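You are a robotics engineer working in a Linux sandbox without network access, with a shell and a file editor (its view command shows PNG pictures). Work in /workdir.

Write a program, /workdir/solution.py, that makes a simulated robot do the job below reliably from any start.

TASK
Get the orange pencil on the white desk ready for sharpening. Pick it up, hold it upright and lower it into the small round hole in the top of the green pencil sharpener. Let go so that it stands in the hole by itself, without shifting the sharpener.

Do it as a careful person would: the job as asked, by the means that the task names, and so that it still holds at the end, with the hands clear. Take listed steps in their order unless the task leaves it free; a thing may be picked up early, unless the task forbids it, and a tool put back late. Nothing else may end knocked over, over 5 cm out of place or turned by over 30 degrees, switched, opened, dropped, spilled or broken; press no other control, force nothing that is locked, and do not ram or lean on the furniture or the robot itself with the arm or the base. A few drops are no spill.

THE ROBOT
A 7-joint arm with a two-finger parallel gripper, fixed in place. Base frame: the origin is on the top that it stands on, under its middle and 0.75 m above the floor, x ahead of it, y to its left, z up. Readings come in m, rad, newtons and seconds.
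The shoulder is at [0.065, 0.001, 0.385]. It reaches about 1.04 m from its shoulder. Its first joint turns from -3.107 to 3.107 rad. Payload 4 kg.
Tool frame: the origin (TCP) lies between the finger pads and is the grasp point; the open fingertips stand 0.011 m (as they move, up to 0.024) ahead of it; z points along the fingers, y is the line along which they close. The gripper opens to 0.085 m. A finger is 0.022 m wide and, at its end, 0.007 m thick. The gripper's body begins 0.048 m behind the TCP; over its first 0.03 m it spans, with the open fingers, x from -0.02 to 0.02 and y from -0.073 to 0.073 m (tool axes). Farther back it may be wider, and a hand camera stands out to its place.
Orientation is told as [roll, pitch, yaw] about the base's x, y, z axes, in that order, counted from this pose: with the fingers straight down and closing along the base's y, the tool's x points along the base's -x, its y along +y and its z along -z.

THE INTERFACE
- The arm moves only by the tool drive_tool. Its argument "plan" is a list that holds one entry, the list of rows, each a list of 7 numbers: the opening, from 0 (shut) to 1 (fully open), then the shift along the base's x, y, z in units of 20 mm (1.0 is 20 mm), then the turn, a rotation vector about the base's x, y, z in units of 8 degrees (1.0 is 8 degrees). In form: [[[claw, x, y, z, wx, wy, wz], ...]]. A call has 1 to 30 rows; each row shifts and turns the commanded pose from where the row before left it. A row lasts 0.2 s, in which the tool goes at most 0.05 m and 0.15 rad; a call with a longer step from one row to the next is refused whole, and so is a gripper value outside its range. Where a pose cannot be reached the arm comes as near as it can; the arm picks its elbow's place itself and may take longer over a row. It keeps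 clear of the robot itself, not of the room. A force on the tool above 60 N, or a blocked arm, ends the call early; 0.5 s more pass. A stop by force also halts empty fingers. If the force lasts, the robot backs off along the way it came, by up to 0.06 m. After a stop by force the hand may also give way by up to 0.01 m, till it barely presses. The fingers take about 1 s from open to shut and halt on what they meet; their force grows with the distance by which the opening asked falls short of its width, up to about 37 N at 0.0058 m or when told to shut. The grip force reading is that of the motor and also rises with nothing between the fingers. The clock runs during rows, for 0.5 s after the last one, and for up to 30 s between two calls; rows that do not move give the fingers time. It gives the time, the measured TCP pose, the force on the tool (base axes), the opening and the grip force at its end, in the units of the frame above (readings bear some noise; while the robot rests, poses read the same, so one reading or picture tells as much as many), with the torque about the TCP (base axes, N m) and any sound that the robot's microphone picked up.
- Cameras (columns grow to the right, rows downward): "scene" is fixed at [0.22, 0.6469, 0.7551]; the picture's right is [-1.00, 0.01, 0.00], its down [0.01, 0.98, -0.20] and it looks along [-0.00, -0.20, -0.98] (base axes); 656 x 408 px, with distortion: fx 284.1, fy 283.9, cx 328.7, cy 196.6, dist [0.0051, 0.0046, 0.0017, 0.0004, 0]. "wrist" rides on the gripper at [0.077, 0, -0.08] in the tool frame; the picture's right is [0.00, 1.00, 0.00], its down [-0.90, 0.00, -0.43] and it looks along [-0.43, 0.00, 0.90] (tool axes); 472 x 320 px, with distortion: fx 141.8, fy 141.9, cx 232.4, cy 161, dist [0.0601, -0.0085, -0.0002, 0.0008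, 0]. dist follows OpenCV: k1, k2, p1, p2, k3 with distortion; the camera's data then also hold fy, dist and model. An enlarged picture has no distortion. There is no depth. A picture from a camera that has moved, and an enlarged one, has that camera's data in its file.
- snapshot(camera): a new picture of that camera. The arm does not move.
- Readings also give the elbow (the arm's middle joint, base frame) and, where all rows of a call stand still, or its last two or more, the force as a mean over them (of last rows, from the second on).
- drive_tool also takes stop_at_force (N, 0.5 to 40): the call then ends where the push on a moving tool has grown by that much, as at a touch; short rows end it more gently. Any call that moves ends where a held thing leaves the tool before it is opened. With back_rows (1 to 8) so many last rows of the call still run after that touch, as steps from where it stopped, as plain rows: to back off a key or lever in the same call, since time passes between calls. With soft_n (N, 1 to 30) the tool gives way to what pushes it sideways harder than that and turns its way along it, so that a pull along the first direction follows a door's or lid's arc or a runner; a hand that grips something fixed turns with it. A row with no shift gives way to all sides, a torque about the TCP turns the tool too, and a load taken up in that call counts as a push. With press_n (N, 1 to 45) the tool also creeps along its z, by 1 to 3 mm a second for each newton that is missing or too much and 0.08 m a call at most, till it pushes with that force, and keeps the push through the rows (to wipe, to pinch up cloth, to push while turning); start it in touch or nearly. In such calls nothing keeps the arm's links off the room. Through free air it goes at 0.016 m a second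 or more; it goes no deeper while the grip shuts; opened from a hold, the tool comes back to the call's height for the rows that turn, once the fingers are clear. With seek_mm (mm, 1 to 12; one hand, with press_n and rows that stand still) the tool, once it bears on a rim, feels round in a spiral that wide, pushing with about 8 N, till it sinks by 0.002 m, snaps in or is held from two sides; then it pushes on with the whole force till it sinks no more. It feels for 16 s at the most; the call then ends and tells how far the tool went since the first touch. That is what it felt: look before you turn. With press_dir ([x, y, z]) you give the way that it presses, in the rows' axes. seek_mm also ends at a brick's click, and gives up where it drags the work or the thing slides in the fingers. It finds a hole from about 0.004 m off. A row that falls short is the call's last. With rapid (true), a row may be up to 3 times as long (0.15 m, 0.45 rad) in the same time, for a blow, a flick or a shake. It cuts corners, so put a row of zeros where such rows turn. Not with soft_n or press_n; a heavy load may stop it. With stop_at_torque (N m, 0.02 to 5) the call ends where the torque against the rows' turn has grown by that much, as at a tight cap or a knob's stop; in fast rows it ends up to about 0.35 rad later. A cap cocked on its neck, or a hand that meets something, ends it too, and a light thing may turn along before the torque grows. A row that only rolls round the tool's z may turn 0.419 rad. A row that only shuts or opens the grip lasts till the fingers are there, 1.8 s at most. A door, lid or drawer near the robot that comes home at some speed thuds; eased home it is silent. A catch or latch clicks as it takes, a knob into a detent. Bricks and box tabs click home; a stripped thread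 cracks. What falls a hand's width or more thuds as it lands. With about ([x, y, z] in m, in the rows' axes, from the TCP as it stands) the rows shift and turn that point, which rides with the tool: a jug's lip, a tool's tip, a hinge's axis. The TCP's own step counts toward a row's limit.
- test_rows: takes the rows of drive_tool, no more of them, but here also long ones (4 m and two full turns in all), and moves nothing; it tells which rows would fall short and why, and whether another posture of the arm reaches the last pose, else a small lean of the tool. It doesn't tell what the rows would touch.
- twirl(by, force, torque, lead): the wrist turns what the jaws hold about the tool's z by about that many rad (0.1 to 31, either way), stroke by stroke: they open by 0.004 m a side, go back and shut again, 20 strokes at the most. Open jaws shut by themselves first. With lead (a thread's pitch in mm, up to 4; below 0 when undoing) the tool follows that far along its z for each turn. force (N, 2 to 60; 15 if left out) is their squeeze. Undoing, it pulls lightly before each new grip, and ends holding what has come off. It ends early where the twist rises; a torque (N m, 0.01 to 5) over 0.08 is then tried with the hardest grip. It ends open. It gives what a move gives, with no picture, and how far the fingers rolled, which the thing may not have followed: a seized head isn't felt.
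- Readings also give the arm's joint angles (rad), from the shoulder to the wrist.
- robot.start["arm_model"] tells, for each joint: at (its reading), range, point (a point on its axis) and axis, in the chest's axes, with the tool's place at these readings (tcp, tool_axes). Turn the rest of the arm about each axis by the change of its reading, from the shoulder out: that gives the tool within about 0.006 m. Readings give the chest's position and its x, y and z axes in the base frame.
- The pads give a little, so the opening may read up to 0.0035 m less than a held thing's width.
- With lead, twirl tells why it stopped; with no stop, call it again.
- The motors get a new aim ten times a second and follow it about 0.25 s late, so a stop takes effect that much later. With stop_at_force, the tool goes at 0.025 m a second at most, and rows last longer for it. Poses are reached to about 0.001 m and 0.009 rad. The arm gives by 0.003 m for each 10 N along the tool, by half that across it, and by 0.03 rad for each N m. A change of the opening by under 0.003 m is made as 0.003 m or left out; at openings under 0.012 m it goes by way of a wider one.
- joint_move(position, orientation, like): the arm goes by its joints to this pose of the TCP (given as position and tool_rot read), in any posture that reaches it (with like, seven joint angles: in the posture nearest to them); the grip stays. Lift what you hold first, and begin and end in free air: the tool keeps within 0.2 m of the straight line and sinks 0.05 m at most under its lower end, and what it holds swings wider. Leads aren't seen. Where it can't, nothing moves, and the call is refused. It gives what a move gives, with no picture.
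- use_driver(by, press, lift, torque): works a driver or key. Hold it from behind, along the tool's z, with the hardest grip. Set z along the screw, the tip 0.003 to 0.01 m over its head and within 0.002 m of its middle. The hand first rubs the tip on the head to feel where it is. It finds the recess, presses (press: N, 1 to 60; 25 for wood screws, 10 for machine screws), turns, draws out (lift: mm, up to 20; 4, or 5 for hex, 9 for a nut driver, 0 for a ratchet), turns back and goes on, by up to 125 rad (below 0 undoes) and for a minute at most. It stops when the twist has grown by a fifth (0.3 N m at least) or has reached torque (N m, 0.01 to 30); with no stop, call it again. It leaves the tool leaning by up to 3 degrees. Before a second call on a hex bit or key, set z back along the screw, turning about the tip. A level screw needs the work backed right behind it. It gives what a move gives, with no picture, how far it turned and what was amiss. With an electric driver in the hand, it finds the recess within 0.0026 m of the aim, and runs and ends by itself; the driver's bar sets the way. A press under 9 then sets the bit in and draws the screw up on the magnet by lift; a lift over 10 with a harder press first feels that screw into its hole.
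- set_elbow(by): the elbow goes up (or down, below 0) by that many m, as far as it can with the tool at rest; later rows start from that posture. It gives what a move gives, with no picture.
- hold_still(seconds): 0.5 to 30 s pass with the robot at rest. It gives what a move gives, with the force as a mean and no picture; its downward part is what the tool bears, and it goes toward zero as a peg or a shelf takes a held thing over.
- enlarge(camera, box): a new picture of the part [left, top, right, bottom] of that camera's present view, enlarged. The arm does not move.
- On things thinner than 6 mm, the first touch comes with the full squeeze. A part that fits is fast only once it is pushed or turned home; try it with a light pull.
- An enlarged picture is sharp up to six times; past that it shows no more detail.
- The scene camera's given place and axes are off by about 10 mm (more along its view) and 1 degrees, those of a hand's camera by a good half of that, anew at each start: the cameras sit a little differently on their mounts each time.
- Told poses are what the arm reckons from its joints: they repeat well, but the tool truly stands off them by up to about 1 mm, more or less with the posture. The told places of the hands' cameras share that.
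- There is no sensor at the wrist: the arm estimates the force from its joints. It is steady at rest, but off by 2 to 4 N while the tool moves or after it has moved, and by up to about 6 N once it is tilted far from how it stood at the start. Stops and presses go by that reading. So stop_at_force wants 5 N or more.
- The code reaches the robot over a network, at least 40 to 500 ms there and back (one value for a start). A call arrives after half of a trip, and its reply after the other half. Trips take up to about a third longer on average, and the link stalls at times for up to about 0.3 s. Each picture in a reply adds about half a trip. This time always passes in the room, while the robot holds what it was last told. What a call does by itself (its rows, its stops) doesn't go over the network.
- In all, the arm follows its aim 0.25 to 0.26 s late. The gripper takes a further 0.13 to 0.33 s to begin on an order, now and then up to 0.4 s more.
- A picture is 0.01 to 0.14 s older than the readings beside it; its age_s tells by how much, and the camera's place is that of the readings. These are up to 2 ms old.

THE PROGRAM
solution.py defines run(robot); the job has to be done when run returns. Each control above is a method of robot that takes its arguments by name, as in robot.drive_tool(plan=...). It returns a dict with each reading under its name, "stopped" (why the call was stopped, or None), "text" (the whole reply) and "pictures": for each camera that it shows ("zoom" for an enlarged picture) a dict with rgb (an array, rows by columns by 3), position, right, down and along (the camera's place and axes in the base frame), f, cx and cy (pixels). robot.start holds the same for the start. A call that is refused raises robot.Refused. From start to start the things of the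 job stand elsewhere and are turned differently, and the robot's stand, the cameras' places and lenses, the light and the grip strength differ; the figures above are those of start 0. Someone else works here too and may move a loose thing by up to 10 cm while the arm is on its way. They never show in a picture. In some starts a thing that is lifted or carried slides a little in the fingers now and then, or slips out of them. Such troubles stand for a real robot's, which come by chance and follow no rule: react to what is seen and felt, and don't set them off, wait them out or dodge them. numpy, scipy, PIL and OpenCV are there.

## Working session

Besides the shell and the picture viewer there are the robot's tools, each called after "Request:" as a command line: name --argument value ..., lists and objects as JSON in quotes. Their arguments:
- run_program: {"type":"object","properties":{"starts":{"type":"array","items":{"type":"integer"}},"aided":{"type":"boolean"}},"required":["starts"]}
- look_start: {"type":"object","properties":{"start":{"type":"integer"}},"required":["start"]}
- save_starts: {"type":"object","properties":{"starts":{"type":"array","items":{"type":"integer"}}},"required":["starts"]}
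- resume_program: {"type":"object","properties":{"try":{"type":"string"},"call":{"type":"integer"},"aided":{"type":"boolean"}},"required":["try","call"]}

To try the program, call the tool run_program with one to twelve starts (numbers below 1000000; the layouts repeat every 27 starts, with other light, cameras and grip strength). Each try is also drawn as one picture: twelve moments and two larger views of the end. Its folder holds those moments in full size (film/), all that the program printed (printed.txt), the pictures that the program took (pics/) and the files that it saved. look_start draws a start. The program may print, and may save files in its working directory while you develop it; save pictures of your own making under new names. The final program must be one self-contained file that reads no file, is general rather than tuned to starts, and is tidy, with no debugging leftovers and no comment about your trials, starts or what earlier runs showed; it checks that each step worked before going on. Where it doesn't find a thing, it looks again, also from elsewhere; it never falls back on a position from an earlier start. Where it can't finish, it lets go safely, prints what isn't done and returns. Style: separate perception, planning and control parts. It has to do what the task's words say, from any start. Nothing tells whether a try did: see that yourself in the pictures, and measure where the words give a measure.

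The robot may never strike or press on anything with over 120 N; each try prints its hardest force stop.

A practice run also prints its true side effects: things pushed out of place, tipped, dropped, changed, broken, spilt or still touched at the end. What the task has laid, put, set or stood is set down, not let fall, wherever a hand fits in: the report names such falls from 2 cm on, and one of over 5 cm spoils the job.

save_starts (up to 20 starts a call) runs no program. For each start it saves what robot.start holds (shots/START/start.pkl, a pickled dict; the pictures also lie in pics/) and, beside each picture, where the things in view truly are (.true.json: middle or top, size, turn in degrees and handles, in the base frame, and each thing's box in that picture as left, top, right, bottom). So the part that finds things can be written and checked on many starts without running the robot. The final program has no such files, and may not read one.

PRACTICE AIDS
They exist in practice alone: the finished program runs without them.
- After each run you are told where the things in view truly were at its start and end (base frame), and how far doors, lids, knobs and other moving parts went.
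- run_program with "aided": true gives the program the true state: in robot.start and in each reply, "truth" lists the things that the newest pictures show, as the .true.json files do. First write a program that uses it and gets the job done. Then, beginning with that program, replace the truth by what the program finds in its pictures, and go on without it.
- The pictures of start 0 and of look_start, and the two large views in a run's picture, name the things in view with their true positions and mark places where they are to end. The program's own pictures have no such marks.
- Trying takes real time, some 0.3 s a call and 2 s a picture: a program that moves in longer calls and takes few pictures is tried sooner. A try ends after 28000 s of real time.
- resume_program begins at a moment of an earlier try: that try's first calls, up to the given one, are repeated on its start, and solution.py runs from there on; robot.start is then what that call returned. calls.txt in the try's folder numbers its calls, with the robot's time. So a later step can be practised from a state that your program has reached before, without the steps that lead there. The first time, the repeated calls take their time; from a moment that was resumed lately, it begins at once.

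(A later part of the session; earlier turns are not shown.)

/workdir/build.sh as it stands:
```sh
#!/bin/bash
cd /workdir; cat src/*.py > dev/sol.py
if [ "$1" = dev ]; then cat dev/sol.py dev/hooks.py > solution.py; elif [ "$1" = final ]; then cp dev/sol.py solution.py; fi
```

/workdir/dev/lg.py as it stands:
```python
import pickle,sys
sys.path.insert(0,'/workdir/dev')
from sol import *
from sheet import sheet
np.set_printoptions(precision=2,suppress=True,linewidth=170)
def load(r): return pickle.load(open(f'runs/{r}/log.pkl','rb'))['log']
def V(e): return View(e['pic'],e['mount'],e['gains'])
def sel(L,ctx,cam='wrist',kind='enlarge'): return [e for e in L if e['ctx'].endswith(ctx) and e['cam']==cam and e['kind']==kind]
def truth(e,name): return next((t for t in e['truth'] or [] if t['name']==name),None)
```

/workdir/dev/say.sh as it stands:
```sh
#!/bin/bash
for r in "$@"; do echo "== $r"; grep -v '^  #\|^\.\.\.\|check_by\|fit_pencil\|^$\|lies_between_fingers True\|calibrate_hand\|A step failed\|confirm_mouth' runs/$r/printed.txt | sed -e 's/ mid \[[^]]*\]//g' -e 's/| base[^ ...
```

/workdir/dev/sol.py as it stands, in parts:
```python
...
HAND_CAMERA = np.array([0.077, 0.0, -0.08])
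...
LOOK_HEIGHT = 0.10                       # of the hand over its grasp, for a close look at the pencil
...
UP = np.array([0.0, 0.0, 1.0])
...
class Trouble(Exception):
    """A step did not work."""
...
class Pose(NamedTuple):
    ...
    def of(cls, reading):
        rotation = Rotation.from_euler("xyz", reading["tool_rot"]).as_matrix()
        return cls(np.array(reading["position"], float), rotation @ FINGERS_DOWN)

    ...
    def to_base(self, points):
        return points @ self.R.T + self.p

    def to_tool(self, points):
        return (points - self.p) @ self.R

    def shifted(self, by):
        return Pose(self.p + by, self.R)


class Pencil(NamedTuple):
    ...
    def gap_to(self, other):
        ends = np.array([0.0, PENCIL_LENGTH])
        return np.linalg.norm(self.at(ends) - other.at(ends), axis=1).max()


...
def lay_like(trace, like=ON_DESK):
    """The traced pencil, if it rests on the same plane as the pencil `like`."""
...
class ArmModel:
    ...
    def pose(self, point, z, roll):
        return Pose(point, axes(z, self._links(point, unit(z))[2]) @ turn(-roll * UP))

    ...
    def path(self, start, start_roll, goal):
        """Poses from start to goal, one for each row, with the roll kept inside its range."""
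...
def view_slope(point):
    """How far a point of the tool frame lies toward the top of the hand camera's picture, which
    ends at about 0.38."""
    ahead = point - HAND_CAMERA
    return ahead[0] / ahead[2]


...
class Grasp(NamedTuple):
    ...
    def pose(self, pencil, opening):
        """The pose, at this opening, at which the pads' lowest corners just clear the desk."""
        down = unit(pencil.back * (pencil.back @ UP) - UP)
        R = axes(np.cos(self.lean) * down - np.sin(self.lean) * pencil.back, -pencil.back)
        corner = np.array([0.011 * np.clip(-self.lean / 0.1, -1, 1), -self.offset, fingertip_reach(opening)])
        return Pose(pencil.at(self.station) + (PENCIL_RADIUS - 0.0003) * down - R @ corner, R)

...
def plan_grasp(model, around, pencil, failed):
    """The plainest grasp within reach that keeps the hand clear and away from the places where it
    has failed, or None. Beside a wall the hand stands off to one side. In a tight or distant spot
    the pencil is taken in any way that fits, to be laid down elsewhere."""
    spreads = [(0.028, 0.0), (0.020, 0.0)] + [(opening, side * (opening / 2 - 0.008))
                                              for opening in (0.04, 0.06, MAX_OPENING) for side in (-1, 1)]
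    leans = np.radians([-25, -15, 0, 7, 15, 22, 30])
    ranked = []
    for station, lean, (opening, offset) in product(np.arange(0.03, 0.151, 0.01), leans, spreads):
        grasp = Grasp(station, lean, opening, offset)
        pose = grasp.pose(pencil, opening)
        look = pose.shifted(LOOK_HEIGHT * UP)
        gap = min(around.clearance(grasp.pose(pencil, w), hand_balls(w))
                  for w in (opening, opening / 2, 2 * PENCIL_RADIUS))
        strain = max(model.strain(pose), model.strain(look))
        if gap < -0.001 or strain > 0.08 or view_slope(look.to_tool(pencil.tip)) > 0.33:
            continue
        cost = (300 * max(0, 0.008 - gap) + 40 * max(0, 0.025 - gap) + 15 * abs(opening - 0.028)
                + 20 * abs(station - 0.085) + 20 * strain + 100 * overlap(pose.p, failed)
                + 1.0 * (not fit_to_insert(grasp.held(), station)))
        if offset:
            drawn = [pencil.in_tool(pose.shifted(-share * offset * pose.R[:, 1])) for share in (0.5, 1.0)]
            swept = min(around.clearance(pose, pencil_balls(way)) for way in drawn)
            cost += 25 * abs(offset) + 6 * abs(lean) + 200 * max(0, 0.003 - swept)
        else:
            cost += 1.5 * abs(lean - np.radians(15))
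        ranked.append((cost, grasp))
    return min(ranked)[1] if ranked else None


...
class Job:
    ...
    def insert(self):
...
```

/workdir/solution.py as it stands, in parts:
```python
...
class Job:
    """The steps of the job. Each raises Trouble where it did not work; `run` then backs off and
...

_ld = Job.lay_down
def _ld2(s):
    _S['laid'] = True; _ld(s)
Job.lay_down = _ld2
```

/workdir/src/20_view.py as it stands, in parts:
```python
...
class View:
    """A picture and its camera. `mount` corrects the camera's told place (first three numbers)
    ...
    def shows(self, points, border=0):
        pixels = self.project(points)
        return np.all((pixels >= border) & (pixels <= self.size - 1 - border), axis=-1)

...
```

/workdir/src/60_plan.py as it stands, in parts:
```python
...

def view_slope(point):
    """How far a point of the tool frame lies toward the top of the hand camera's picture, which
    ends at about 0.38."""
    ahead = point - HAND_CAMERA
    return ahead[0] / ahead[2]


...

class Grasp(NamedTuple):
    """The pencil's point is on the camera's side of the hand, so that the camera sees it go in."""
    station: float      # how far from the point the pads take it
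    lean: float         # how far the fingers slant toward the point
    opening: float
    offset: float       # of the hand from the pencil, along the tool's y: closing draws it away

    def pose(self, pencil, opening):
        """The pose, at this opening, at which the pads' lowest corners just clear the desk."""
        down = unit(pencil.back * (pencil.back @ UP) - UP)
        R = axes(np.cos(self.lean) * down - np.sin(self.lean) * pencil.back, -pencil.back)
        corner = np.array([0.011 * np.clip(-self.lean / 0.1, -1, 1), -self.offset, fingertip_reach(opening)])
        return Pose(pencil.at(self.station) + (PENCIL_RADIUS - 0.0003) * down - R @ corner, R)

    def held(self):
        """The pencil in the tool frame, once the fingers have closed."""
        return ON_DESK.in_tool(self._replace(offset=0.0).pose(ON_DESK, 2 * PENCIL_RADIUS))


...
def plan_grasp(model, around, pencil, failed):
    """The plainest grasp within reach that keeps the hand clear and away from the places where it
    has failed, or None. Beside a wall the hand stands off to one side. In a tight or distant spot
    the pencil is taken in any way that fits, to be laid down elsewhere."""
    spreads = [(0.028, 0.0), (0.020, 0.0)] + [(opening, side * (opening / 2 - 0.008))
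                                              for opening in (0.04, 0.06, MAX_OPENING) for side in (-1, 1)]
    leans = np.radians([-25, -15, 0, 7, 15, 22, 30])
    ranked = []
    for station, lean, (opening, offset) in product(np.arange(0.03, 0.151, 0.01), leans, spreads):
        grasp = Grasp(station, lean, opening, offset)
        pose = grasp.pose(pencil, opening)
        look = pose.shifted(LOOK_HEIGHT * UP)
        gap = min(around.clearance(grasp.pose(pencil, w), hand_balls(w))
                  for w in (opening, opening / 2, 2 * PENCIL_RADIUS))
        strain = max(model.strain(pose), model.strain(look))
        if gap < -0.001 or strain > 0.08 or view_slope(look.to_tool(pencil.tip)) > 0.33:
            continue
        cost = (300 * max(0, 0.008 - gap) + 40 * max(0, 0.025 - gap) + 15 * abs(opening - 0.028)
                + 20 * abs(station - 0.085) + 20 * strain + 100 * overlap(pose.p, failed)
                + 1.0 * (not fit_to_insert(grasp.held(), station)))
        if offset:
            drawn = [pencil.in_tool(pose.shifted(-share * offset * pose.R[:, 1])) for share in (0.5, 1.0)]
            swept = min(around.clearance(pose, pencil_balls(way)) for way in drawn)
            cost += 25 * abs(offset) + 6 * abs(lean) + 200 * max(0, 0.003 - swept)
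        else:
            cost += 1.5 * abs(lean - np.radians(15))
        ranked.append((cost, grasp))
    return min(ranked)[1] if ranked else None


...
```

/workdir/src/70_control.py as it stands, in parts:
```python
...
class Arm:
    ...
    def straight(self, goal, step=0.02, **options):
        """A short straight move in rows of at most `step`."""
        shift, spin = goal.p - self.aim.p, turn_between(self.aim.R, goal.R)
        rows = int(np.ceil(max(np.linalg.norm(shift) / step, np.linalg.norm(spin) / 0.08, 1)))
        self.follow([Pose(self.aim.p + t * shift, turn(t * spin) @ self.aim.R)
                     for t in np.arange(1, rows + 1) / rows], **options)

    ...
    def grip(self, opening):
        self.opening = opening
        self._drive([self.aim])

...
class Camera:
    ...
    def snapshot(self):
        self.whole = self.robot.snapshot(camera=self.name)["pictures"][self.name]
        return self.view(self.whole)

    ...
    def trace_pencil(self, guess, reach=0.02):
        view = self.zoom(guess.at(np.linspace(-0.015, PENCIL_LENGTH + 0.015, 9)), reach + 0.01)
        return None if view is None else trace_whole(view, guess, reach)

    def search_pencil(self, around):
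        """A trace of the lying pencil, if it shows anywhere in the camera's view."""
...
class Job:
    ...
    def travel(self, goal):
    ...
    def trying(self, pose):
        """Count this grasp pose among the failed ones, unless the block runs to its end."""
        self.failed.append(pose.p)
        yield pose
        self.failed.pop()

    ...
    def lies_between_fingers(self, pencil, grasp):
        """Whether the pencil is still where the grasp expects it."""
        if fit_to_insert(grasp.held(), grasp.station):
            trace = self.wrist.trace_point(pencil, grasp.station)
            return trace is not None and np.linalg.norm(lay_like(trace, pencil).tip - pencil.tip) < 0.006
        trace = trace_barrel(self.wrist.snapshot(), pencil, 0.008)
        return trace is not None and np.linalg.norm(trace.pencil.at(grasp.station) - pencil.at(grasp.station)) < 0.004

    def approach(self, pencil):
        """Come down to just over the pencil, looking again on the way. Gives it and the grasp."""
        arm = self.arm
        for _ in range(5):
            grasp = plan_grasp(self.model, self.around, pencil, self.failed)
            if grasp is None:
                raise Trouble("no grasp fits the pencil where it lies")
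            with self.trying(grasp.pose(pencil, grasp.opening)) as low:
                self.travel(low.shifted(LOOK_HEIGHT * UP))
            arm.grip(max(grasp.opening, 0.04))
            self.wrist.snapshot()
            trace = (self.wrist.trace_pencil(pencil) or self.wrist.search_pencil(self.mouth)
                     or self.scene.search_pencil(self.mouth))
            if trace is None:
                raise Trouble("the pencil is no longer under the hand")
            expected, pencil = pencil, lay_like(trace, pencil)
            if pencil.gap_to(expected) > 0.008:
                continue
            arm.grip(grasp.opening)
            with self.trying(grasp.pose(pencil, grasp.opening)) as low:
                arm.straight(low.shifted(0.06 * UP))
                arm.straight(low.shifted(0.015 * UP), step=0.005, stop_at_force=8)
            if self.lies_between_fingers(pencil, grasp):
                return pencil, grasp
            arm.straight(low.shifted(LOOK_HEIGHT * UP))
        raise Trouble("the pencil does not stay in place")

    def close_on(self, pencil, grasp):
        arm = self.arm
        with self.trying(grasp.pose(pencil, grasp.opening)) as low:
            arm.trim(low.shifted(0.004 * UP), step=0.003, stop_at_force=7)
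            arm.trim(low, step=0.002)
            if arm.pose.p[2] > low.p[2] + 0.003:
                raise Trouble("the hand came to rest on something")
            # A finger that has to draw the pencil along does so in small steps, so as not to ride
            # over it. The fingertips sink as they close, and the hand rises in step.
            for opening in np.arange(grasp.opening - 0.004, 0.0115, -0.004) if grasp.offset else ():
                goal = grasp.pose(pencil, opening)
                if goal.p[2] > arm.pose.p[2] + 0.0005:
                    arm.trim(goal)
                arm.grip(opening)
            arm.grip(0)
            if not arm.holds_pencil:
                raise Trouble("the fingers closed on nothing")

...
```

View /workdir/dev/o.png

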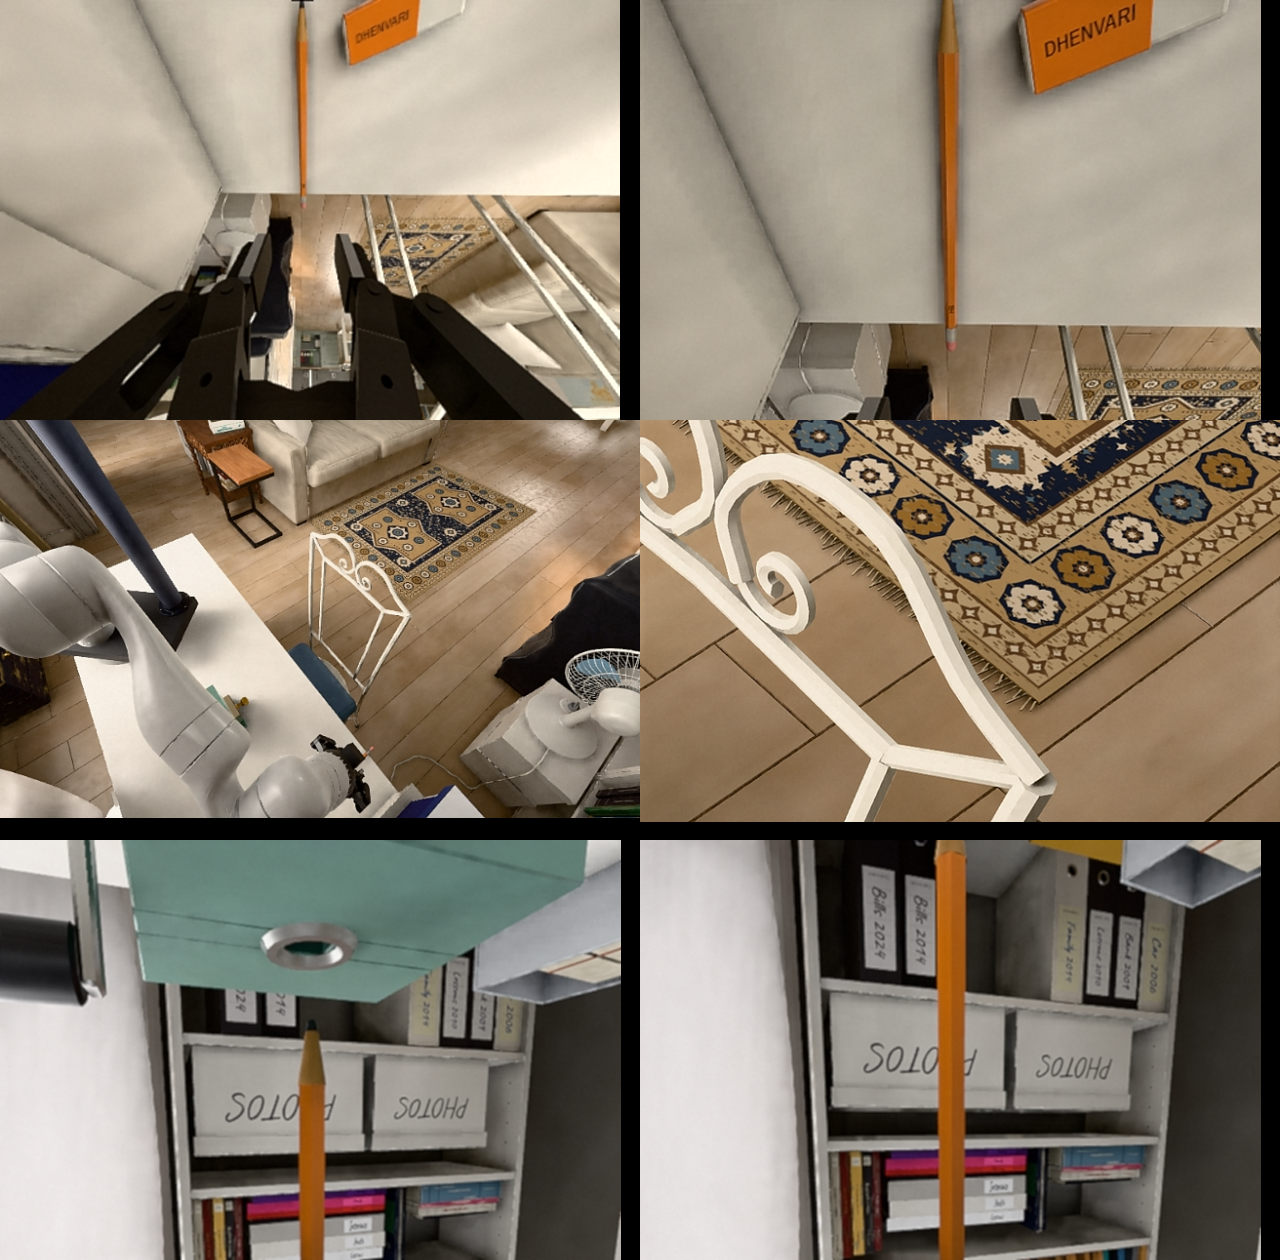

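```bash
cd /workdir; python - <<'E'
import sys,glob; sys.path.insert(0,'dev')
from lg import *
out=[]
for f in glob.glob('shots/*/start.pkl'):
    d=pickle.load(open(f,'rb')); v=View(d['pictures']['wrist'],np.zeros(6),np.ones(3)); P=Pose.of(d)
    s=np.arange(0,.6,.002); pts=P.to_base(HAND_CAMERA+.15*np.c_[s,0*s,1+0*s]); out.append((s[v.shows(pts)].max(),d['pictures']['wrist']['f']))
print(np.array(sorted(out)).T)
L=load('024_start15'); e=[e for e in L if 'approach' in e['ctx']][0]; v=V(e); P=Pose(*e['pose']); pts=P.to_base(HAND_CAMERA+.15*np.c_[s,0*s,1+0*s]); print(s[v.shows(pts)].max(), e['pic']['f'], P.to_tool(v.pose.p)*1000, view_slope(P.to_tool(np.array([.3574,.6389,.0037]))))
E
sed -n 1,200p src/20_view.py | grep -n -A12 "def shows"
```

```text
[[  0.38   0.39   0.39   0.39   0.39   0.39   0.39   0.39   0.39   0.39   0.39   0.39   0.39   0.39   0.39   0.39   0.4    0.4    0.4    0.4    0.4    0.4    0.4
    0.4    0.4    0.4    0.4 ]
 [141.8  141.8  141.8  141.8  141.8  141.8  141.8  141.8  141.8  141.8  141.8  141.8  141.8  141.8  141.8  141.8  141.8  141.8  141.8  141.8  141.8  141.8  141.8
  141.8  141.8  141.8  141.8 ]]
0.334 141.8 [ 70.09   2.57 -74.9 ] 0.29990681215019815
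54:    def shows(self, points, border=0):
55-        pixels = self.project(points)
56-        return np.all((pixels >= border) & (pixels <= self.size - 1 - border), axis=-1)
57-
58-    def pixel_size(self, point):
59-        """How many metres one pixel spans at that point."""
60-        return self.pose.to_tool(point)[2] / self.focal[0]
61-
62-    def colours(self, points):
63-        """The colours at a two-dimensional array of base-frame points."""
64-        return cv2.remap(self.rgb, self.project(points).astype(np.float32), None,
65-                         cv2.INTER_LINEAR, borderMode=cv2.BORDER_REPLICATE)
66-
```

```bash
cd /workdir; python - <<'E'
p='src/60_plan.py'; s=open(p).read()
old=s[s.index('def view_slope(point):'):s.index('class Grasp(NamedTuple):')]
new='''def in_sight(point):
    """Whether a point of the tool frame lies well below the top of the hand camera's picture."""
    ahead = point - HAND_CAMERA
    return ahead[0] < 0.26 * ahead[2]


def fit_to_insert(held, station):
    """Whether a pencil held like this reaches the hole's floor, with its point in the hand
    camera's view and the hand no lower than its fingers."""
    return 0.056 < station < 0.135 and in_sight(held.tip) and held.back[2] < 0.17


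'''
s=s.replace(old,new)
old="view_slope(look.to_tool(pencil.tip)) > 0.33"
assert old in s; s=s.replace(old,"not in_sight(look.to_tool(pencil.tip))")
open(p,'w').write(s)
p='src/70_control.py'; s=open(p).read()
old=s[s.index('    def approach(self, pencil):'):s.index('    def close_on(self')]
new='''    def look_closely(self, pencil, grasp):
        """The pencil as it shows from above its grasp."""
        with self.trying(grasp.pose(pencil, grasp.opening)) as low:
            self.travel(low.shifted(LOOK_HEIGHT * UP))
            self.arm.grip(max(grasp.opening, 0.04))
            self.wrist.snapshot()
            trace = (self.wrist.trace_pencil(pencil) or self.wrist.search_pencil(self.mouth)
                     or self.scene.search_pencil(self.mouth))
            if trace is None:
                raise Trouble("the pencil does not show under the hand")
        return lay_like(trace, pencil)

    def approach(self, pencil):
        """Come down to just over the pencil, looking again on the way. Gives it and the grasp."""
        arm = self.arm
        for _ in range(5):
            grasp = plan_grasp(self.model, self.around, pencil, self.failed)
            if grasp is None:
                raise Trouble("no grasp fits the pencil where it lies")
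            expected, pencil = pencil, self.look_closely(pencil, grasp)
            if pencil.gap_to(expected) > 0.008:
                continue
            arm.grip(grasp.opening)
            with self.trying(grasp.pose(pencil, grasp.opening)) as low:
                arm.straight(low.shifted(0.06 * UP))
                arm.straight(low.shifted(0.015 * UP), step=0.005, stop_at_force=8)
            if self.lies_between_fingers(pencil, grasp):
                return pencil, grasp
            arm.straight(low.shifted(LOOK_HEIGHT * UP))
        raise Trouble("the pencil does not stay in place")

'''
s=s.replace(old,new)
open(p,'w').write(s)
E
./build.sh
export OMP_NUM_THREADS=1 OPENBLAS_NUM_THREADS=1; time timeout 3000 python dev/s3.py > dev/s3.out 2>&1; head -1 dev/s3.out; grep -E "lean|NEVER|TROUBLE|strain" dev/s3.out | cut -c1-220 | head -60; wc -l dev/s3.out
```

```text
567 plain 469 lay only 24 unmoved: [(4, ['lay']), (6, ['lay'])]
6 wall [63. 33.] v [154. 323.] ['lean -15 st 0.08 w 0.085 off 0.035', 'lay']
6 wall [58. 28.] v [ 23. 193.] ['lean -15 st 0.05 w 0.085 off 0.035', 'lay']
6 wall [33.  4.] v [130. 300.] ['rake(gap -2 st 0.00 u -1.0)', 'lean -15 st 0.03 w 0.085 off 0.035', 'lay']
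6 wall [77. 47.] v [167. 337.] ['lean -15 st 0.08 w 0.060 off 0.022', 'lay']
6 wall [36.  6.] v [159. 329.] ['rake(gap 10 st 0.00 u -1.0)', 'lean -15 st 0.07 w 0.085 off 0.035', 'lay']
11 wall [69. 13.] v [170.   7.] ['lean -15 st 0.03 w 0.060 off -0.022', 'lay']
11 wall [93. 37.] v [191.  28.] ['lean -15 st 0.03 w 0.028 off 0.000', 'lay']
15 wall [79. 79.] v [187. 359.] ['lean -25 st 0.04 w 0.028 off 0.000', 'lay']
15 wall [105. 105.] v [192. 364.] ['lean -25 st 0.07 w 0.028 off 0.000', 'lay']
15 wall [69. 69.] v [191. 363.] ['lean -15 st 0.04 w 0.085 off 0.035', 'lay']
15 wall [88. 88.] v [187. 359.] ['lean -25 st 0.06 w 0.028 off 0.000', 'lay']
15 wall [39. 39.] v [153. 325.] ['rake(gap 7 st 0.00 u -1.0)', 'lean -15 st 0.07 w 0.085 off 0.035', 'lay']
15 wall [36. 36.] v [165. 337.] ['rake(gap 13 st 0.00 u -1.0)', 'lean -25 st 0.07 w 0.060 off 0.022', 'lay']
15 wall [16. 16.] v [ 72. 244.] ['TROUBLE no finger fits behind the pencil where it lies']
15 wall [89. 89.] v [160. 332.] ['lean -25 st 0.07 w 0.028 off 0.000', 'lay']
15 wall [57. 57.] v [142. 314.] ['lean -15 st 0.04 w 0.085 off 0.035', 'lay']
15 wall [122. 122.] v [183. 355.] ['lean -15 st 0.08 w 0.028 off 0.000', 'lay']
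16 wall [56. 47.] v [125. 297.] ['lean -25 st 0.06 w 0.085 off 0.035', 'lay']
18 wall [143. -16.] v [238. 306.] ['lean -15 st 0.08 w 0.028 off 0.000', 'lay']
18 wall [170.  11.] v [219. 286.] ['lean -15 st 0.08 w 0.028 off 0.000', 'lay']
18 wall [165.   6.] v [257. 324.] ['lean -15 st 0.08 w 0.028 off 0.000', 'lay']
18 wall [119. -40.] v [212. 280.] ['lean -15 st 0.08 w 0.028 off 0.000', 'lay']
18 wall [172.  13.] v [253. 320.] ['lean -15 st 0.08 w 0.028 off 0.000', 'lay']
18 wall [178.  20.] v [233. 301.] ['lean -15 st 0.08 w 0.028 off 0.000', 'lay']
75 dev/s3.out
real	2m56.312s
user	5m32.668s
sys	0m0.379s
```

```bash
cd /workdir; ./build.sh dev; python - <<'E'
s=open('solution.py').read()
old="    leans = np.radians([-25, -15, 0, 7, 15, 22, 30])\n"
assert old in s
s=s.replace(old,"    leans = np.radians([-25, -15, 0, 7, 15, 22, 30] if _S.get('laid') else [-25, -15])\n")
s+='''
_ld = Job.lay_down
def _ld2(s):
    _S['laid'] = True; _ld(s)
Job.lay_down = _ld2
Job.ATTEMPTS = 6
'''
open('solution.py','w').write(s)
E
python -m py_compile solution.py
```

```text
(no output)
```

Request:
run_program --starts '[15,6,9]' --aided true

```text
start 15: the program ran to its end; ended at 224 s after 211 calls; force stops 0; side effects: none; picture: runs/025_start15/film.png
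truly, at the start (base frame, m): pencil middle [0.298, 0.699, 0.004], turned -45.0 degrees; sharpener hole top [0.23, 0.371, 0.085], turned 45.0 degrees; sharpener crank middle [0.188, 0.33, 0.122], turned to 0.0 degrees (shut 0.0, open 360.0)
truly, at the end (base frame, m): pencil middle [0.224, 0.368, 0.171], turned 35.0 degrees; sharpener hole top [0.23, 0.371, 0.085], turned 45.0 degrees; sharpener crank middle [0.188, 0.33, 0.122], turned to -0.0 degrees (shut 0.0, open 360.0); pencil sharpener middle [0.23, 0.371, 0.063], turned -135.0 degrees; shavings drawer middle [0.204, 0.397, 0.028], slid to 0.0 (shut 0.0, open 0.052); eraser middle [0.318, 0.601, 0.006], turned -115.0 degrees
truly, parts that move: sharpener crank turns from 0 (shut) to 360 (open) degrees: 0 at the start, 0 to 0 on the way, -0 at the end; shavings drawer slides from 0 (shut) to 52 (open) mm: 0 at the start, 0 to 0 on the way, 0 at the end




















































































































































































































































































































































































































































































































































































































































































































































































































































































































































































































































































































































































































































































































































































































































































































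



























































































































































































































































































































































































































































































































































































































































































































































































































































































































































































































SUMMARY ['the pencil does not show under the hand']

start 6: the program ran to its end; ended at 282 s after 228 calls; force stops 0; side effects: none; picture: runs/025_start6/film.png
truly, at the start (base frame, m): pencil middle [0.374, 0.687, 0.004], turned -55.0 degrees; sharpener hole top [0.265, 0.336, 0.085], turned 45.0 degrees; sharpener crank middle [0.223, 0.294, 0.122], turned to 0.0 degrees (shut 0.0, open 360.0); shavings drawer middle [0.239, 0.362, 0.028], slid to 0.0 (shut 0.0, open 0.052); pencil sharpener middle [0.265, 0.336, 0.063], turned -135.0 degrees
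truly, at the end (base frame, m): pencil middle [0.259, 0.336, 0.171], turned 10.0 degrees; sharpener hole top [0.265, 0.336, 0.085], turned 45.0 degrees; sharpener crank middle [0.223, 0.294, 0.122], turned to -0.0 degrees (shut 0.0, open 360.0); pencil sharpener middle [0.265, 0.336, 0.063], turned -135.0 degrees; shavings drawer middle [0.239, 0.362, 0.028], slid to -0.0 (shut 0.0, open 0.052); eraser middle [0.354, 0.566, 0.006], turned -115.0 degrees
truly, parts that move: sharpener crank turns from 0 (shut) to 360 (open) degrees: 0 at the start, 0 to 0 on the way, -0 at the end; shavings drawer slides from 0 (shut) to 52 (open) mm: 0 at the start, 0 to 0 on the way, -0 at the end







































































































































































































































































































































































































































































































































































































































































































































































































































































































































































































































































































































































































































































































































































































































































































































































































































































































































































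


































































































































































































































































































































































































































































































































































































































































































































































SUMMARY ['stopped in row 5: the held thing left the too']

start 9: the program ran to its end; ended at 213 s after 208 calls; force stops 0; side effects: none; picture: runs/025_start9/film.png
truly, at the start (base frame, m): pencil middle [0.324, 0.682, 0.004], turned 140.0 degrees; sharpener hole top [0.23, 0.371, 0.085], turned 45.0 degrees; sharpener crank middle [0.188, 0.33, 0.122], turned to 0.0 degrees (shut 0.0, open 360.0); pencil sharpener middle [0.23, 0.371, 0.063], turned -135.0 degrees; shavings drawer middle [0.204, 0.397, 0.028], slid to 0.0 (shut 0.0, open 0.052)
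truly, at the end (base frame, m): pencil middle [0.23, 0.377, 0.171], turned -101.0 degrees; sharpener hole top [0.23, 0.371, 0.085], turned 45.0 degrees; sharpener crank middle [0.188, 0.33, 0.122], turned to -0.0 degrees (shut 0.0, open 360.0); pencil sharpener middle [0.23, 0.371, 0.063], turned -135.0 degrees; shavings drawer middle [0.204, 0.397, 0.028], slid to 0.0 (shut 0.0, open 0.052); eraser middle [0.313, 0.596, 0.006], turned -116.0 degrees
truly, parts that move: sharpener crank turns from 0 (shut) to 360 (open) degrees: 0 at the start, 0 to 0 on the way, -0 at the end; shavings drawer slides from 0 (shut) to 52 (open) mm: 0 at the start, 0 to 0 on the way, 0 at the end; desk left drawer slides from 0 (shut) to 320 (open) mm: 0 at the start, 0 to 0 on the way, 0 at the end; desk right drawer slides from 0 (shut) to 320 (open) mm: 0 at the start, 0 to 0 on the way, 0 at the end
























































































































































































































































































































































































































































































































































































































































































































































































































































































































































































































































































































































































































































































































































































































































































































































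






























































































































































































































































































































































































































































































































































































































































































































































































































































































































































































































SUMMARY None
```

```bash
cd /workdir; dev/say.sh 025_start15 025_start6 025_start9 | cut -c1-200; grep -n "\['approach'\]\|close_on\|\['pick'\]\|lay_down\|look_closely" runs/025_start9/printed.txt | cut -c1-130 | head -70
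```

```text
== 025_start15
* calibrate mount [ 2.1  3.8  8.  -0.4 -6.8 -4.6] mouth [229.6 370.1 125.6]
* find_pencil tip [357.4 638.9   3.7] back [-711.1  703.     0. ]TRUE [0.298, 0.699, 0.004] yaw -45.0 tilt 0 z [0.0, 0.008]
* plan_grasp st 0.080 lean -15 w 0.028 off 0.000 gap 0.0132
* plan_grasp st 0.080 lean -15 w 0.028 off 0.000 gap 0.0132
* TROUBLE in ['pick', 'approach', 'look_closely'] the pencil does not show under the hand
* find_pencil tip [357.9 638.8   3.7] back [-712.5  701.7    0. ]TRUE [0.298, 0.699, 0.004] yaw -45.0 tilt 0 z [0.0, 0.008]
* plan_grasp st 0.050 lean -15 w 0.028 off 0.000 gap 0.0138
* plan_grasp st 0.050 lean -15 w 0.028 off 0.000 gap 0.0138
* approach tip [357.6 639.9   3.7] back [-710.3  703.9    0. ]TRUE [0.298, 0.699, 0.004] yaw -45.0 tilt 0 z [0.0, 0.008]
* pick held tip [61.3 -0.9  7.7] back [-966.2   17.7  257. ] | tip-mouth [130.7 268.8 -92.2] TRUE [0.298, 0.698, 0.034] yaw -43.0 tilt 14 z [0.029, 0.039]
* lay_down 
* find_pencil tip [366.5 482.7   3.7] back [-998.2   60.3    0. ]TRUE [0.281, 0.488, 0.004] yaw -3.0 tilt 18 z [-0.001, 0.009]
* plan_grasp st 0.070 lean 0 w 0.040 off -0.012 gap 0.0220
* plan_grasp st 0.070 lean 0 w 0.040 off -0.012 gap 0.0220
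* approach tip [364.  482.9   3.7] back [-998.2   60.3    0. ]TRUE [0.281, 0.488, 0.004] yaw -3.0 tilt 18 z [-0.001, 0.009]
* pick held tip [72.3  0.3 21. ] back [-1000.     -4.8    -3. ] | tip-mouth [137.5 124.4 -91.5] TRUE [0.281, 0.5, 0.034] yaw -3.0 tilt 19 z [0.03, 0.039]
* plan_side az-45 116 scene az-45 15
* measure_hold held tip [71.6 -0.7 20. ] back [-999.9    9.7    4.7] | tip-mouth [-0.8 -0.5 30.1] TRUE [0.229, 0.371, 0.241] yaw -122.0 tilt 90 z [0.155, 0.327]
* measure_hold held tip [71.6 -0.8 20.1] back [-999.9   10.6    3.3] | tip-mouth [ 0.2  0.5 20.8] TRUE [0.229, 0.371, 0.231] yaw 41.0 tilt 91 z [0.145, 0.318]
* stands_in_hole TrueTRUE [0.224, 0.368, 0.171] yaw 35.0 tilt 94 z [0.085, 0.257]
The pencil stands in the sharpener.
SUMMARY ['the pencil does not show under the hand']
== 025_start6
* calibrate mount [-2.7 -1.1 -6.9 -2.3 -6.9 -2.5] mouth [266.3 335.4 125.4]
* find_pencil tip [422.2 616.9   3.7] back [-568.5  822.7    0. ]TRUE [0.374, 0.687, 0.004] yaw -55.0 tilt 0 z [0.0, 0.008]
* plan_grasp st 0.030 lean -15 w 0.085 off 0.035 gap 0.0010
* plan_grasp st 0.030 lean -15 w 0.085 off 0.035 gap 0.0010
* approach tip [422.5 618.4   3.7] back [-573.7  819.1    0. ]TRUE [0.374, 0.687, 0.004] yaw -55.0 tilt 0 z [0.0, 0.008]
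* TROUBLE in ['pick'] stopped in row 5: the held thing left the tool; the commanded pose is now the measured one
* find_pencil tip [392.2 600.3   3.7] back [-571.2  820.8    0. ]TRUE [0.344, 0.669, 0.004] yaw -55.0 tilt 36 z [-0.002, 0.009]
* plan_grasp st 0.070 lean -25 w 0.028 off 0.000 gap 0.0095
* plan_grasp st 0.070 lean -25 w 0.028 off 0.000 gap 0.0095
* approach tip [392.3 600.9   3.7] back [-572.5  819.9    0. ]TRUE [0.344, 0.669, 0.004] yaw -55.0 tilt 36 z [-0.002, 0.009]
* pick held tip [75.2 -0.6 -9.8] back [-906.4    9.   422.3] | tip-mouth [128.4 263.8 -91.4] TRUE [0.345, 0.669, 0.034] yaw -55.0 tilt 40 z [0.029, 0.04]
* lay_down 
* find_pencil tip [296.  512.    3.7] back [ 630.6 -776.1    0. ]TRUE [0.349, 0.446, 0.004] yaw 129.0 tilt 18 z [-0.001, 0.009]
* plan_grasp st 0.060 lean 7 w 0.028 off 0.000 gap 0.0233
* plan_grasp st 0.060 lean 7 w 0.028 off 0.000 gap 0.0233
* approach tip [298.  510.4   3.7] back [ 634.2 -773.1    0. ]TRUE [0.349, 0.446, 0.004] yaw 129.0 tilt 18 z [-0.001, 0.009]
* pick held tip [51.6  0.8 29. ] back [-992.2  -13.3 -123.7] | tip-mouth [ 31.3 177.8 -92.3] TRUE [0.35, 0.447, 0.035] yaw 129.0 tilt 26 z [0.028, 0.041]
* plan_side az-45 114 scene az-45 8
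* measure_hold held tip [52.9  0.8 21.7] back [-998.3  -13.9  -56.7] | tip-mouth [-6.5  1.7 30.1] TRUE [0.264, 0.336, 0.241] yaw 168.0 tilt 87 z [0.155, 0.327]
* measure_hold held tip [52.3  0.3 21.7] back [-998.3   -7.1  -58. ] | tip-mouth [-0.5 -0.4 20.3] TRUE [0.265, 0.336, 0.231] yaw -136.0 tilt 90 z [0.145, 0.317]
* stands_in_hole TrueTRUE [0.259, 0.336, 0.171] yaw 10.0 tilt 93 z [0.085, 0.257]
The pencil stands in the sharpener.
SUMMARY ['stopped in row 5: the held thing left the too']
== 025_start9
* calibrate mount [ 4.1 -2.9 10.4  3.   6.1 -5.9] mouth [230.4 371.7 125.4]
* find_pencil tip [257.7 735.7   3.7] back [ 769.8 -638.3    0. ]TRUE [0.324, 0.682, 0.004] yaw 140.0 tilt 0 z [0.0, 0.008]
* plan_grasp st 0.080 lean -15 w 0.085 off -0.035 gap 0.0176
* plan_grasp st 0.080 lean -15 w 0.085 off -0.035 gap 0.0176
* approach tip [261.  734.9   3.7] back [ 766.8 -641.9    0. ]TRUE [0.324, 0.682, 0.004] yaw 140.0 tilt 0 z [0.0, 0.008]
* pick held tip [90.8  0.3 -0.4] back [-965.9   -4.   259. ] | tip-mouth [  6.9 338.9 -93.6] TRUE [0.303, 0.655, 0.032] yaw 140.0 tilt 100 z [0.028, 0.037]
* lay_down 
* find_pencil tip [399.3 483.3   3.7] back [-997.7   68.3    0. ]TRUE [0.313, 0.489, 0.004] yaw -4.0 tilt 126 z [-0.002, 0.009]
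* plan_grasp st 0.070 lean 15 w 0.028 off 0.000 gap 0.0254
* plan_grasp st 0.070 lean 15 w 0.028 off 0.000 gap 0.0254
* lies_between_fingers False
* plan_grasp st 0.070 lean 15 w 0.028 off 0.000 gap 0.0262
* plan_grasp st 0.070 lean 15 w 0.028 off 0.000 gap 0.0157
* plan_grasp st 0.060 lean 15 w 0.028 off 0.000 gap 0.0143
* approach tip [403.2 545.5   3.7] back [-998.3  -58.7   -0. ]TRUE [0.318, 0.54, 0.004] yaw 3.0 tilt 108 z [-0.001, 0.009]
* pick held tip [50.   0.1 37.2] back [-965.9   -1.7 -259. ] | tip-mouth [174.6 173.9 -91.8] TRUE [0.318, 0.541, 0.034] yaw 3.0 tilt 98 z [0.029, 0.038]
* plan_side az-45 121 scene az-45 78
* measure_hold held tip [48.4  0.4 38. ] back [-967.8   -6.5 -251.4] | tip-mouth [ 1.4 -0.2 30.8] TRUE [0.23, 0.372, 0.242] yaw -88.0 tilt 90 z [0.156, 0.328]
* measure_hold held tip [48.6  0.5 37.8] back [-968.2   -8.2 -249.9] | tip-mouth [-0.5  0.2 19.4] TRUE [0.228, 0.373, 0.23] yaw -89.0 tilt 89 z [0.144, 0.316]
* stands_in_hole TrueTRUE [0.23, 0.377, 0.171] yaw -101.0 tilt 86 z [0.085, 0.257]
The pencil stands in the sharpener.
SUMMARY None
29:  #56 ['look_closely'] rows 6 t 48.5 p [273.1 527.8 241.3] F [-0.8, 1.3, 0.8] w 0.0852/0 q [1.29, 0.65, 0.04, 1.53, 0.17, 0.79,
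30:  #57 ['look_closely'] rows 6 t 50.8 p [303.4 653.5 113.3] F [-0.9, 0.8, -0.3] w 0.0852/0 q [1.33, 1.4, 0.13, 0.3, 0.11, 1.55, 
31:  #58 ['look_closely'] rows 1 t 51.6 p [303.4 653.7 113.8] F [-0.8, 0.4, -0.3] w 0.0852/0 q [1.33, 1.4, 0.13, 0.3, 0.11, 1.55, 
32:  #61 ['approach'] rows 1 t 52.7 p [303.4 653.7 113.7] F [-0.8, 0.6, -0.3] w 0.0852/0 q [1.33, 1.4, 0.13, 0.3, 0.11, 1.55, 1.14
33:  #62 ['approach'] rows 4 t 54.1 p [306.4 652.5  73.4] F [-1.2, 1.1, 0.8] w 0.0852/0 q [1.33, 1.46, 0.13, 0.3, 0.11, 1.49, 1.12
34:  #63 ['approach'] rows 10 t 56.7 p [306.1 652.6  29. ] F [-1.4, 1.3, 0.1] w 0.0852/0 q [1.33, 1.54, 0.13, 0.26, 0.11, 1.46, 1.
37:  #65 ['close_on'] rows 5 t 58.4 p [305.7 652.2  18. ] F [-1.3, 0.9, -0.2] w 0.0852/0 q [1.32, 1.57, 0.13, 0.21, 0.11, 1.48, 1.
38:  #66 ['close_on'] rows 4 t 59.8 p [306.7 652.1  14. ] F [-1.3, 1.6, 0.7] w 0.0852/0 q [1.32, 1.59, 0.13, 0.19, 0.11, 1.48, 1.1
39:  #67 ['close_on'] rows 2 t 60.8 p [305.6 652.4  14.9] F [-0.2, 0.2, 0.3] w 0.0852/0 q [1.33, 1.55, 0.13, 0.26, 0.11, 1.44, 1.1
40:  #68 ['close_on'] rows 1 t 62.0 p [305.4 652.2  15.2] F [-0.8, -0.3, 0.8] w 0.0812/1 q [1.32, 1.56, 0.13, 0.24, 0.11, 1.45, 1.
41:  #69 ['close_on'] rows 2 t 63.0 p [305.9 653.1  15.9] F [-0.4, 0.5, -0.3] w 0.0812/0 q [1.33, 1.56, 0.13, 0.24, 0.11, 1.45, 1.
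42:  #70 ['close_on'] rows 1 t 64.3 p [305.6 653.   17. ] F [-0.2, 0.7, -0.3] w 0.0772/0 q [1.33, 1.56, 0.13, 0.24, 0.11, 1.45, 1.
43:  #71 ['close_on'] rows 2 t 65.3 p [306.1 653.2  17.7] F [-0.6, 0.8, -0.4] w 0.0772/0 q [1.32, 1.59, 0.13, 0.16, 0.11, 1.5, 1.1
44:  #72 ['close_on'] rows 1 t 66.6 p [305.8 652.6  17.9] F [-0.2, 0.4, 0.6] w 0.0732/0 q [1.32, 1.58, 0.13, 0.2, 0.11, 1.48, 1.11
45:  #73 ['close_on'] rows 2 t 67.5 p [304.6 652.8  19.1] F [0.1, 0.7, -0.3] w 0.0732/0 q [1.32, 1.58, 0.13, 0.19, 0.11, 1.49, 1.1
46:  #74 ['close_on'] rows 1 t 68.5 p [304.7 653.   19.3] F [0.0, 0.7, -0.2] w 0.0692/0 q [1.32, 1.58, 0.13, 0.19, 0.11, 1.49, 1.1
47:  #75 ['close_on'] rows 2 t 69.5 p [304.8 653.6  20.4] F [-0.7, 0.1, -1.0] w 0.0692/0 q [1.33, 1.56, 0.13, 0.24, 0.11, 1.46, 1.
48:  #76 ['close_on'] rows 1 t 70.5 p [304.6 653.7  20.5] F [-0.5, 0.2, -0.9] w 0.0652/0 q [1.33, 1.56, 0.13, 0.24, 0.11, 1.46, 1.
49:  #77 ['close_on'] rows 2 t 71.4 p [305.2 652.9  21.3] F [-0.1, 0.4, -1.6] w 0.0652/0 q [1.32, 1.59, 0.13, 0.17, 0.11, 1.51, 1.
50:  #78 ['close_on'] rows 1 t 72.6 p [305.2 653.2  21.4] F [-0.1, 0.6, -0.5] w 0.0612/0 q [1.32, 1.59, 0.13, 0.17, 0.11, 1.51, 1.
51:  #79 ['close_on'] rows 2 t 73.6 p [303.9 653.5  21.3] F [-0.3, 0.1, -0.4] w 0.0612/0 q [1.33, 1.58, 0.13, 0.19, 0.11, 1.49, 1.
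52:  #80 ['close_on'] rows 1 t 74.6 p [303.5 653.5  22.1] F [-0.3, 0.5, 1.0] w 0.0576/0 q [1.33, 1.55, 0.12, 0.26, 0.11, 1.45, 1.1
53:  #81 ['close_on'] rows 2 t 75.6 p [304.7 653.4  22.2] F [0.5, 0.6, -0.3] w 0.0572/0 q [1.32, 1.58, 0.13, 0.18, 0.11, 1.5, 1.11
54:  #82 ['close_on'] rows 1 t 76.5 p [305.  653.6  22.8] F [-0.5, 0.8, 0.9] w 0.0532/0 q [1.33, 1.58, 0.13, 0.18, 0.11, 1.5, 1.11
55:  #83 ['close_on'] rows 2 t 77.5 p [303.9 654.   22.9] F [0.5, 0.7, -0.3] w 0.0532/0 q [1.32, 1.58, 0.13, 0.18, 0.11, 1.5, 1.11
56:  #84 ['close_on'] rows 1 t 78.5 p [304.4 654.2  23.7] F [0.8, 0.7, 1.2] w 0.0492/0 q [1.32, 1.58, 0.13, 0.18, 0.11, 1.5, 1.11]
57:  #85 ['close_on'] rows 2 t 79.5 p [304.1 653.1  23.8] F [0.8, 1.4, 0.4] w 0.0492/0 q [1.33, 1.54, 0.12, 0.27, 0.11, 1.44, 1.11
58:  #86 ['close_on'] rows 1 t 80.6 p [303.8 653.1  24.3] F [0.0, 0.9, 1.1] w 0.0456/1 q [1.33, 1.54, 0.12, 0.27, 0.11, 1.44, 1.11
59:  #87 ['close_on'] rows 2 t 81.6 p [303.8 653.7  24.1] F [0.4, 0.9, -0.7] w 0.0452/0 q [1.33, 1.56, 0.12, 0.21, 0.11, 1.48, 1.1
60:  #88 ['close_on'] rows 1 t 82.6 p [303.3 654.3  24.7] F [0.5, 1.4, 0.8] w 0.0412/0 q [1.33, 1.56, 0.12, 0.21, 0.11, 1.48, 1.11
61:  #89 ['close_on'] rows 2 t 83.6 p [304.3 653.9  25.3] F [0.3, 1.5, 0.0] w 0.0412/0 q [1.33, 1.56, 0.13, 0.22, 0.11, 1.48, 1.11
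62:  #90 ['close_on'] rows 1 t 84.8 p [304.7 653.7  25.3] F [0.2, 1.6, 0.2] w 0.0372/0 q [1.33, 1.56, 0.13, 0.22, 0.11, 1.48, 1.11
63:  #91 ['close_on'] rows 1 t 85.9 p [304.7 653.7  25.7] F [0.0, 1.4, 0.7] w 0.0332/0 q [1.33, 1.56, 0.13, 0.22, 0.11, 1.48, 1.11
64:  #92 ['close_on'] rows 1 t 87.6 p [305.  653.9  25.9] F [0.4, 1.8, 1.6] w 0.0292/0 q [1.33, 1.56, 0.13, 0.21, 0.11, 1.48, 1.11
65:  #93 ['close_on'] rows 1 t 89.1 p [304.5 653.7  26.2] F [-0.4, -0.3, 3.1] w 0.0252/0 q [1.33, 1.56, 0.13, 0.21, 0.11, 1.49, 1.
66:  #94 ['close_on'] rows 1 t 90.7 p [304.1 653.8  26.6] F [-0.1, -0.4, 2.5] w 0.0212/0 q [1.33, 1.56, 0.13, 0.21, 0.11, 1.49, 1.
67:  #95 ['close_on'] rows 1 t 92.4 p [304.2 654.5  26.6] F [0.0, 1.5, 1.9] w 0.0168/0 q [1.33, 1.56, 0.13, 0.21, 0.11, 1.49, 1.11
68:  #96 ['close_on'] rows 1 t 94.1 p [303.7 654.1  26.7] F [-1.0, -0.8, 3.2] w 0.0128/0 q [1.33, 1.56, 0.13, 0.21, 0.11, 1.49, 1.
69:  #97 ['close_on'] rows 1 t 95.5 p [304.4 654.2  26.8] F [-0.6, 0.7, 2.5] w 0.0064/44 q [1.33, 1.56, 0.13, 0.21, 0.11, 1.49, 1.
70:  #100 ['pick'] rows 5 t 97.3 p [304.5 654.   55.1] F [-0.4, 1.4, -0.9] w 0.0064/44 q [1.33, 1.51, 0.12, 0.24, 0.11, 1.51, 1.12
72:  #101 ['lay_down'] rows 9 t 99.7 p [306.6 594.2  63. ] F [1.2, 0.8, -2.8] w 0.0064/44 q [1.27, 1.23, 0.17, 0.86, -0.11, 1.15, 
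73:  #102 ['lay_down'] rows 8 t 101.9 p [308.8 542.3  70.5] F [0.0, 0.8, 0.0] w 0.0064/44 q [1.2, 1.11, 0.24, 1.13, -0.34, 1.03, -
74:  #103 ['lay_down'] rows 8 t 104.1 p [310.7 488.9  77.4] F [0.7, 0.9, -1.2] w 0.0064/44 q [1.15, 1.06, 0.34, 1.32, -0.62, 1.03,
75:  #104 ['lay_down'] rows -1 t 105.9 p [311.  487.3  77.4] F [-0.4, -0.1, -3.5] w 0.0064/44 q [0.96, 1.04, -0.0, 1.32, -0.28, 0.
76:  #105 ['lay_down'] rows 17 t 109.8 p [310.9 488.   28.5] F [0.8, 2.1, -0.8] w 0.0064/44 q [0.96, 1.13, -0.01, 1.3, -0.29, 0.87
79:* lay_down 
95:  #136 ['look_closely'] rows 9 t 141.0 p [273.7 430.1 288.3] F [0.4, 1.2, 0.1] w 0.0200/0 q [1.31, 0.33, 0.19, 1.95, 0.04, 0.53
96:  #137 ['look_closely'] rows 9 t 143.4 p [304.  457.5 206.4] F [-0.4, -0.2, -0.9] w 0.0200/0 q [1.47, 0.62, 0.43, 1.8, -0.17, 0
97:  #138 ['look_closely'] rows -1 t 145.6 p [304.5 459.4 207.7] F [0.0, 0.7, -0.2] w 0.0200/0 q [1.18, 0.6, -0.01, 1.78, 0.33, 0.
98:  #139 ['look_closely'] rows 9 t 148.0 p [333.5 487.9 125.5] F [0.1, 1.1, -0.9] w 0.0200/0 q [1.37, 0.88, 0.29, 1.55, 0.04, 0.6
99:  #140 ['look_closely'] rows -1 t 149.8 p [334.4 487.9 126.4] F [-0.8, 1.6, -0.5] w 0.0200/0 q [1.2, 0.86, 0.0, 1.54, 0.39, 0.7
100:  #141 ['look_closely'] rows 1 t 151.2 p [334.2 487.9 126.2] F [-0.8, 1.5, -0.4] w 0.0400/0 q [1.2, 0.86, 0.01, 1.54, 0.39, 0.
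101:  #144 ['approach'] rows 1 t 152.7 p [334.2 487.9 126.2] F [-0.7, 1.5, -0.5] w 0.0280/0 q [1.2, 0.86, 0.01, 1.54, 0.39, 0.7, -
102:  #145 ['approach'] rows 4 t 154.1 p [333.2 488.7  85.9] F [0.8, 1.6, 1.5] w 0.0280/0 q [1.22, 0.94, 0.03, 1.55, 0.4, 0.61, -1
103:  #146 ['approach'] rows 10 t 156.7 p [333.5 488.2  41.1] F [-0.1, 1.6, -0.6] w 0.0280/0 q [1.23, 1.02, 0.06, 1.55, 0.4, 0.53,
105:  #149 ['approach'] rows 6 t 158.7 p [333.9 489.1 126.1] F [-0.5, -0.2, 0.3] w 0.0280/0 q [1.21, 0.86, 0.02, 1.54, 0.37, 0.69,
107:  #150 ['look_closely'] rows 2 t 160.2 p [333.7 488.2 126.4] F [-0.4, -0.5, -0.1] w 0.0280/0 q [1.21, 0.86, 0.02, 1.55, 0.37, 
108:  #151 ['look_closely'] rows 1 t 161.5 p [333.7 488.2 126.4] F [-0.3, -0.4, -0.1] w 0.0400/0 q [1.21, 0.86, 0.02, 1.55, 0.37, 
110:  #160 ['look_closely'] rows 3 t 165.6 p [340.3 533.2 125.6] F [-2.2, 0.0, 0.0] w 0.0400/0 q [1.18, 0.93, -0.05, 1.4, 0.41, 0.
111:  #161 ['look_closely'] rows 1 t 166.4 p [340.3 533.2 126. ] F [-2.0, 0.1, -0.1] w 0.0400/0 q [1.18, 0.92, -0.05, 1.4, 0.41, 0
113:  #164 ['look_closely'] rows 2 t 168.2 p [347.1 542.1 125.7] F [-1.4, 1.2, -0.7] w 0.0400/0 q [1.17, 0.94, -0.05, 1.35, 0.41, 
114:  #165 ['look_closely'] rows 1 t 169.0 p [347.2 542.1 126.1] F [-1.4, 1.2, -0.5] w 0.0400/0 q [1.17, 0.94, -0.05, 1.35, 0.41, 
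115:  #168 ['approach'] rows 1 t 170.5 p [347.1 542.1 126. ] F [-1.5, 1.3, -0.5] w 0.0280/0 q [1.17, 0.94, -0.05, 1.35, 0.41, 0.78
116:  #169 ['approach'] rows 4 t 171.9 p [348.2 542.1  86.5] F [-0.7, 0.3, 0.1] w 0.0280/0 q [1.18, 1.01, -0.03, 1.35, 0.41, 0.71,
117:  #170 ['approach'] rows 10 t 174.5 p [348.3 542.3  41.2] F [-0.3, 0.4, 0.3] w 0.0280/0 q [1.2, 1.09, -0.01, 1.35, 0.42, 0.64,
120:  #173 ['close_on'] rows 5 t 176.3 p [347.3 542.3  30.4] F [-0.5, 1.2, -1.1] w 0.0280/0 q [1.2, 1.11, -0.0, 1.35, 0.42, 0.62, 
121:  #174 ['close_on'] rows 4 t 177.7 p [347.1 542.5  26.5] F [-0.5, 1.4, -0.2] w 0.0280/0 q [1.2, 1.12, 0.0, 1.34, 0.42, 0.61, -
122:  #175 ['close_on'] rows 1 t 179.3 p [347.1 542.7  26.7] F [-0.6, 1.4, 0.3] w 0.0068/44 q [1.2, 1.11, 0.0, 1.34, 0.42, 0.61, -
123:  #178 ['pick'] rows 5 t 181.2 p [347.2 542.4  56.6] F [0.4, 0.2, -1.5] w 0.0064/44 q [1.2, 1.06, -0.01, 1.35, 0.41, 0.66, -1.
```

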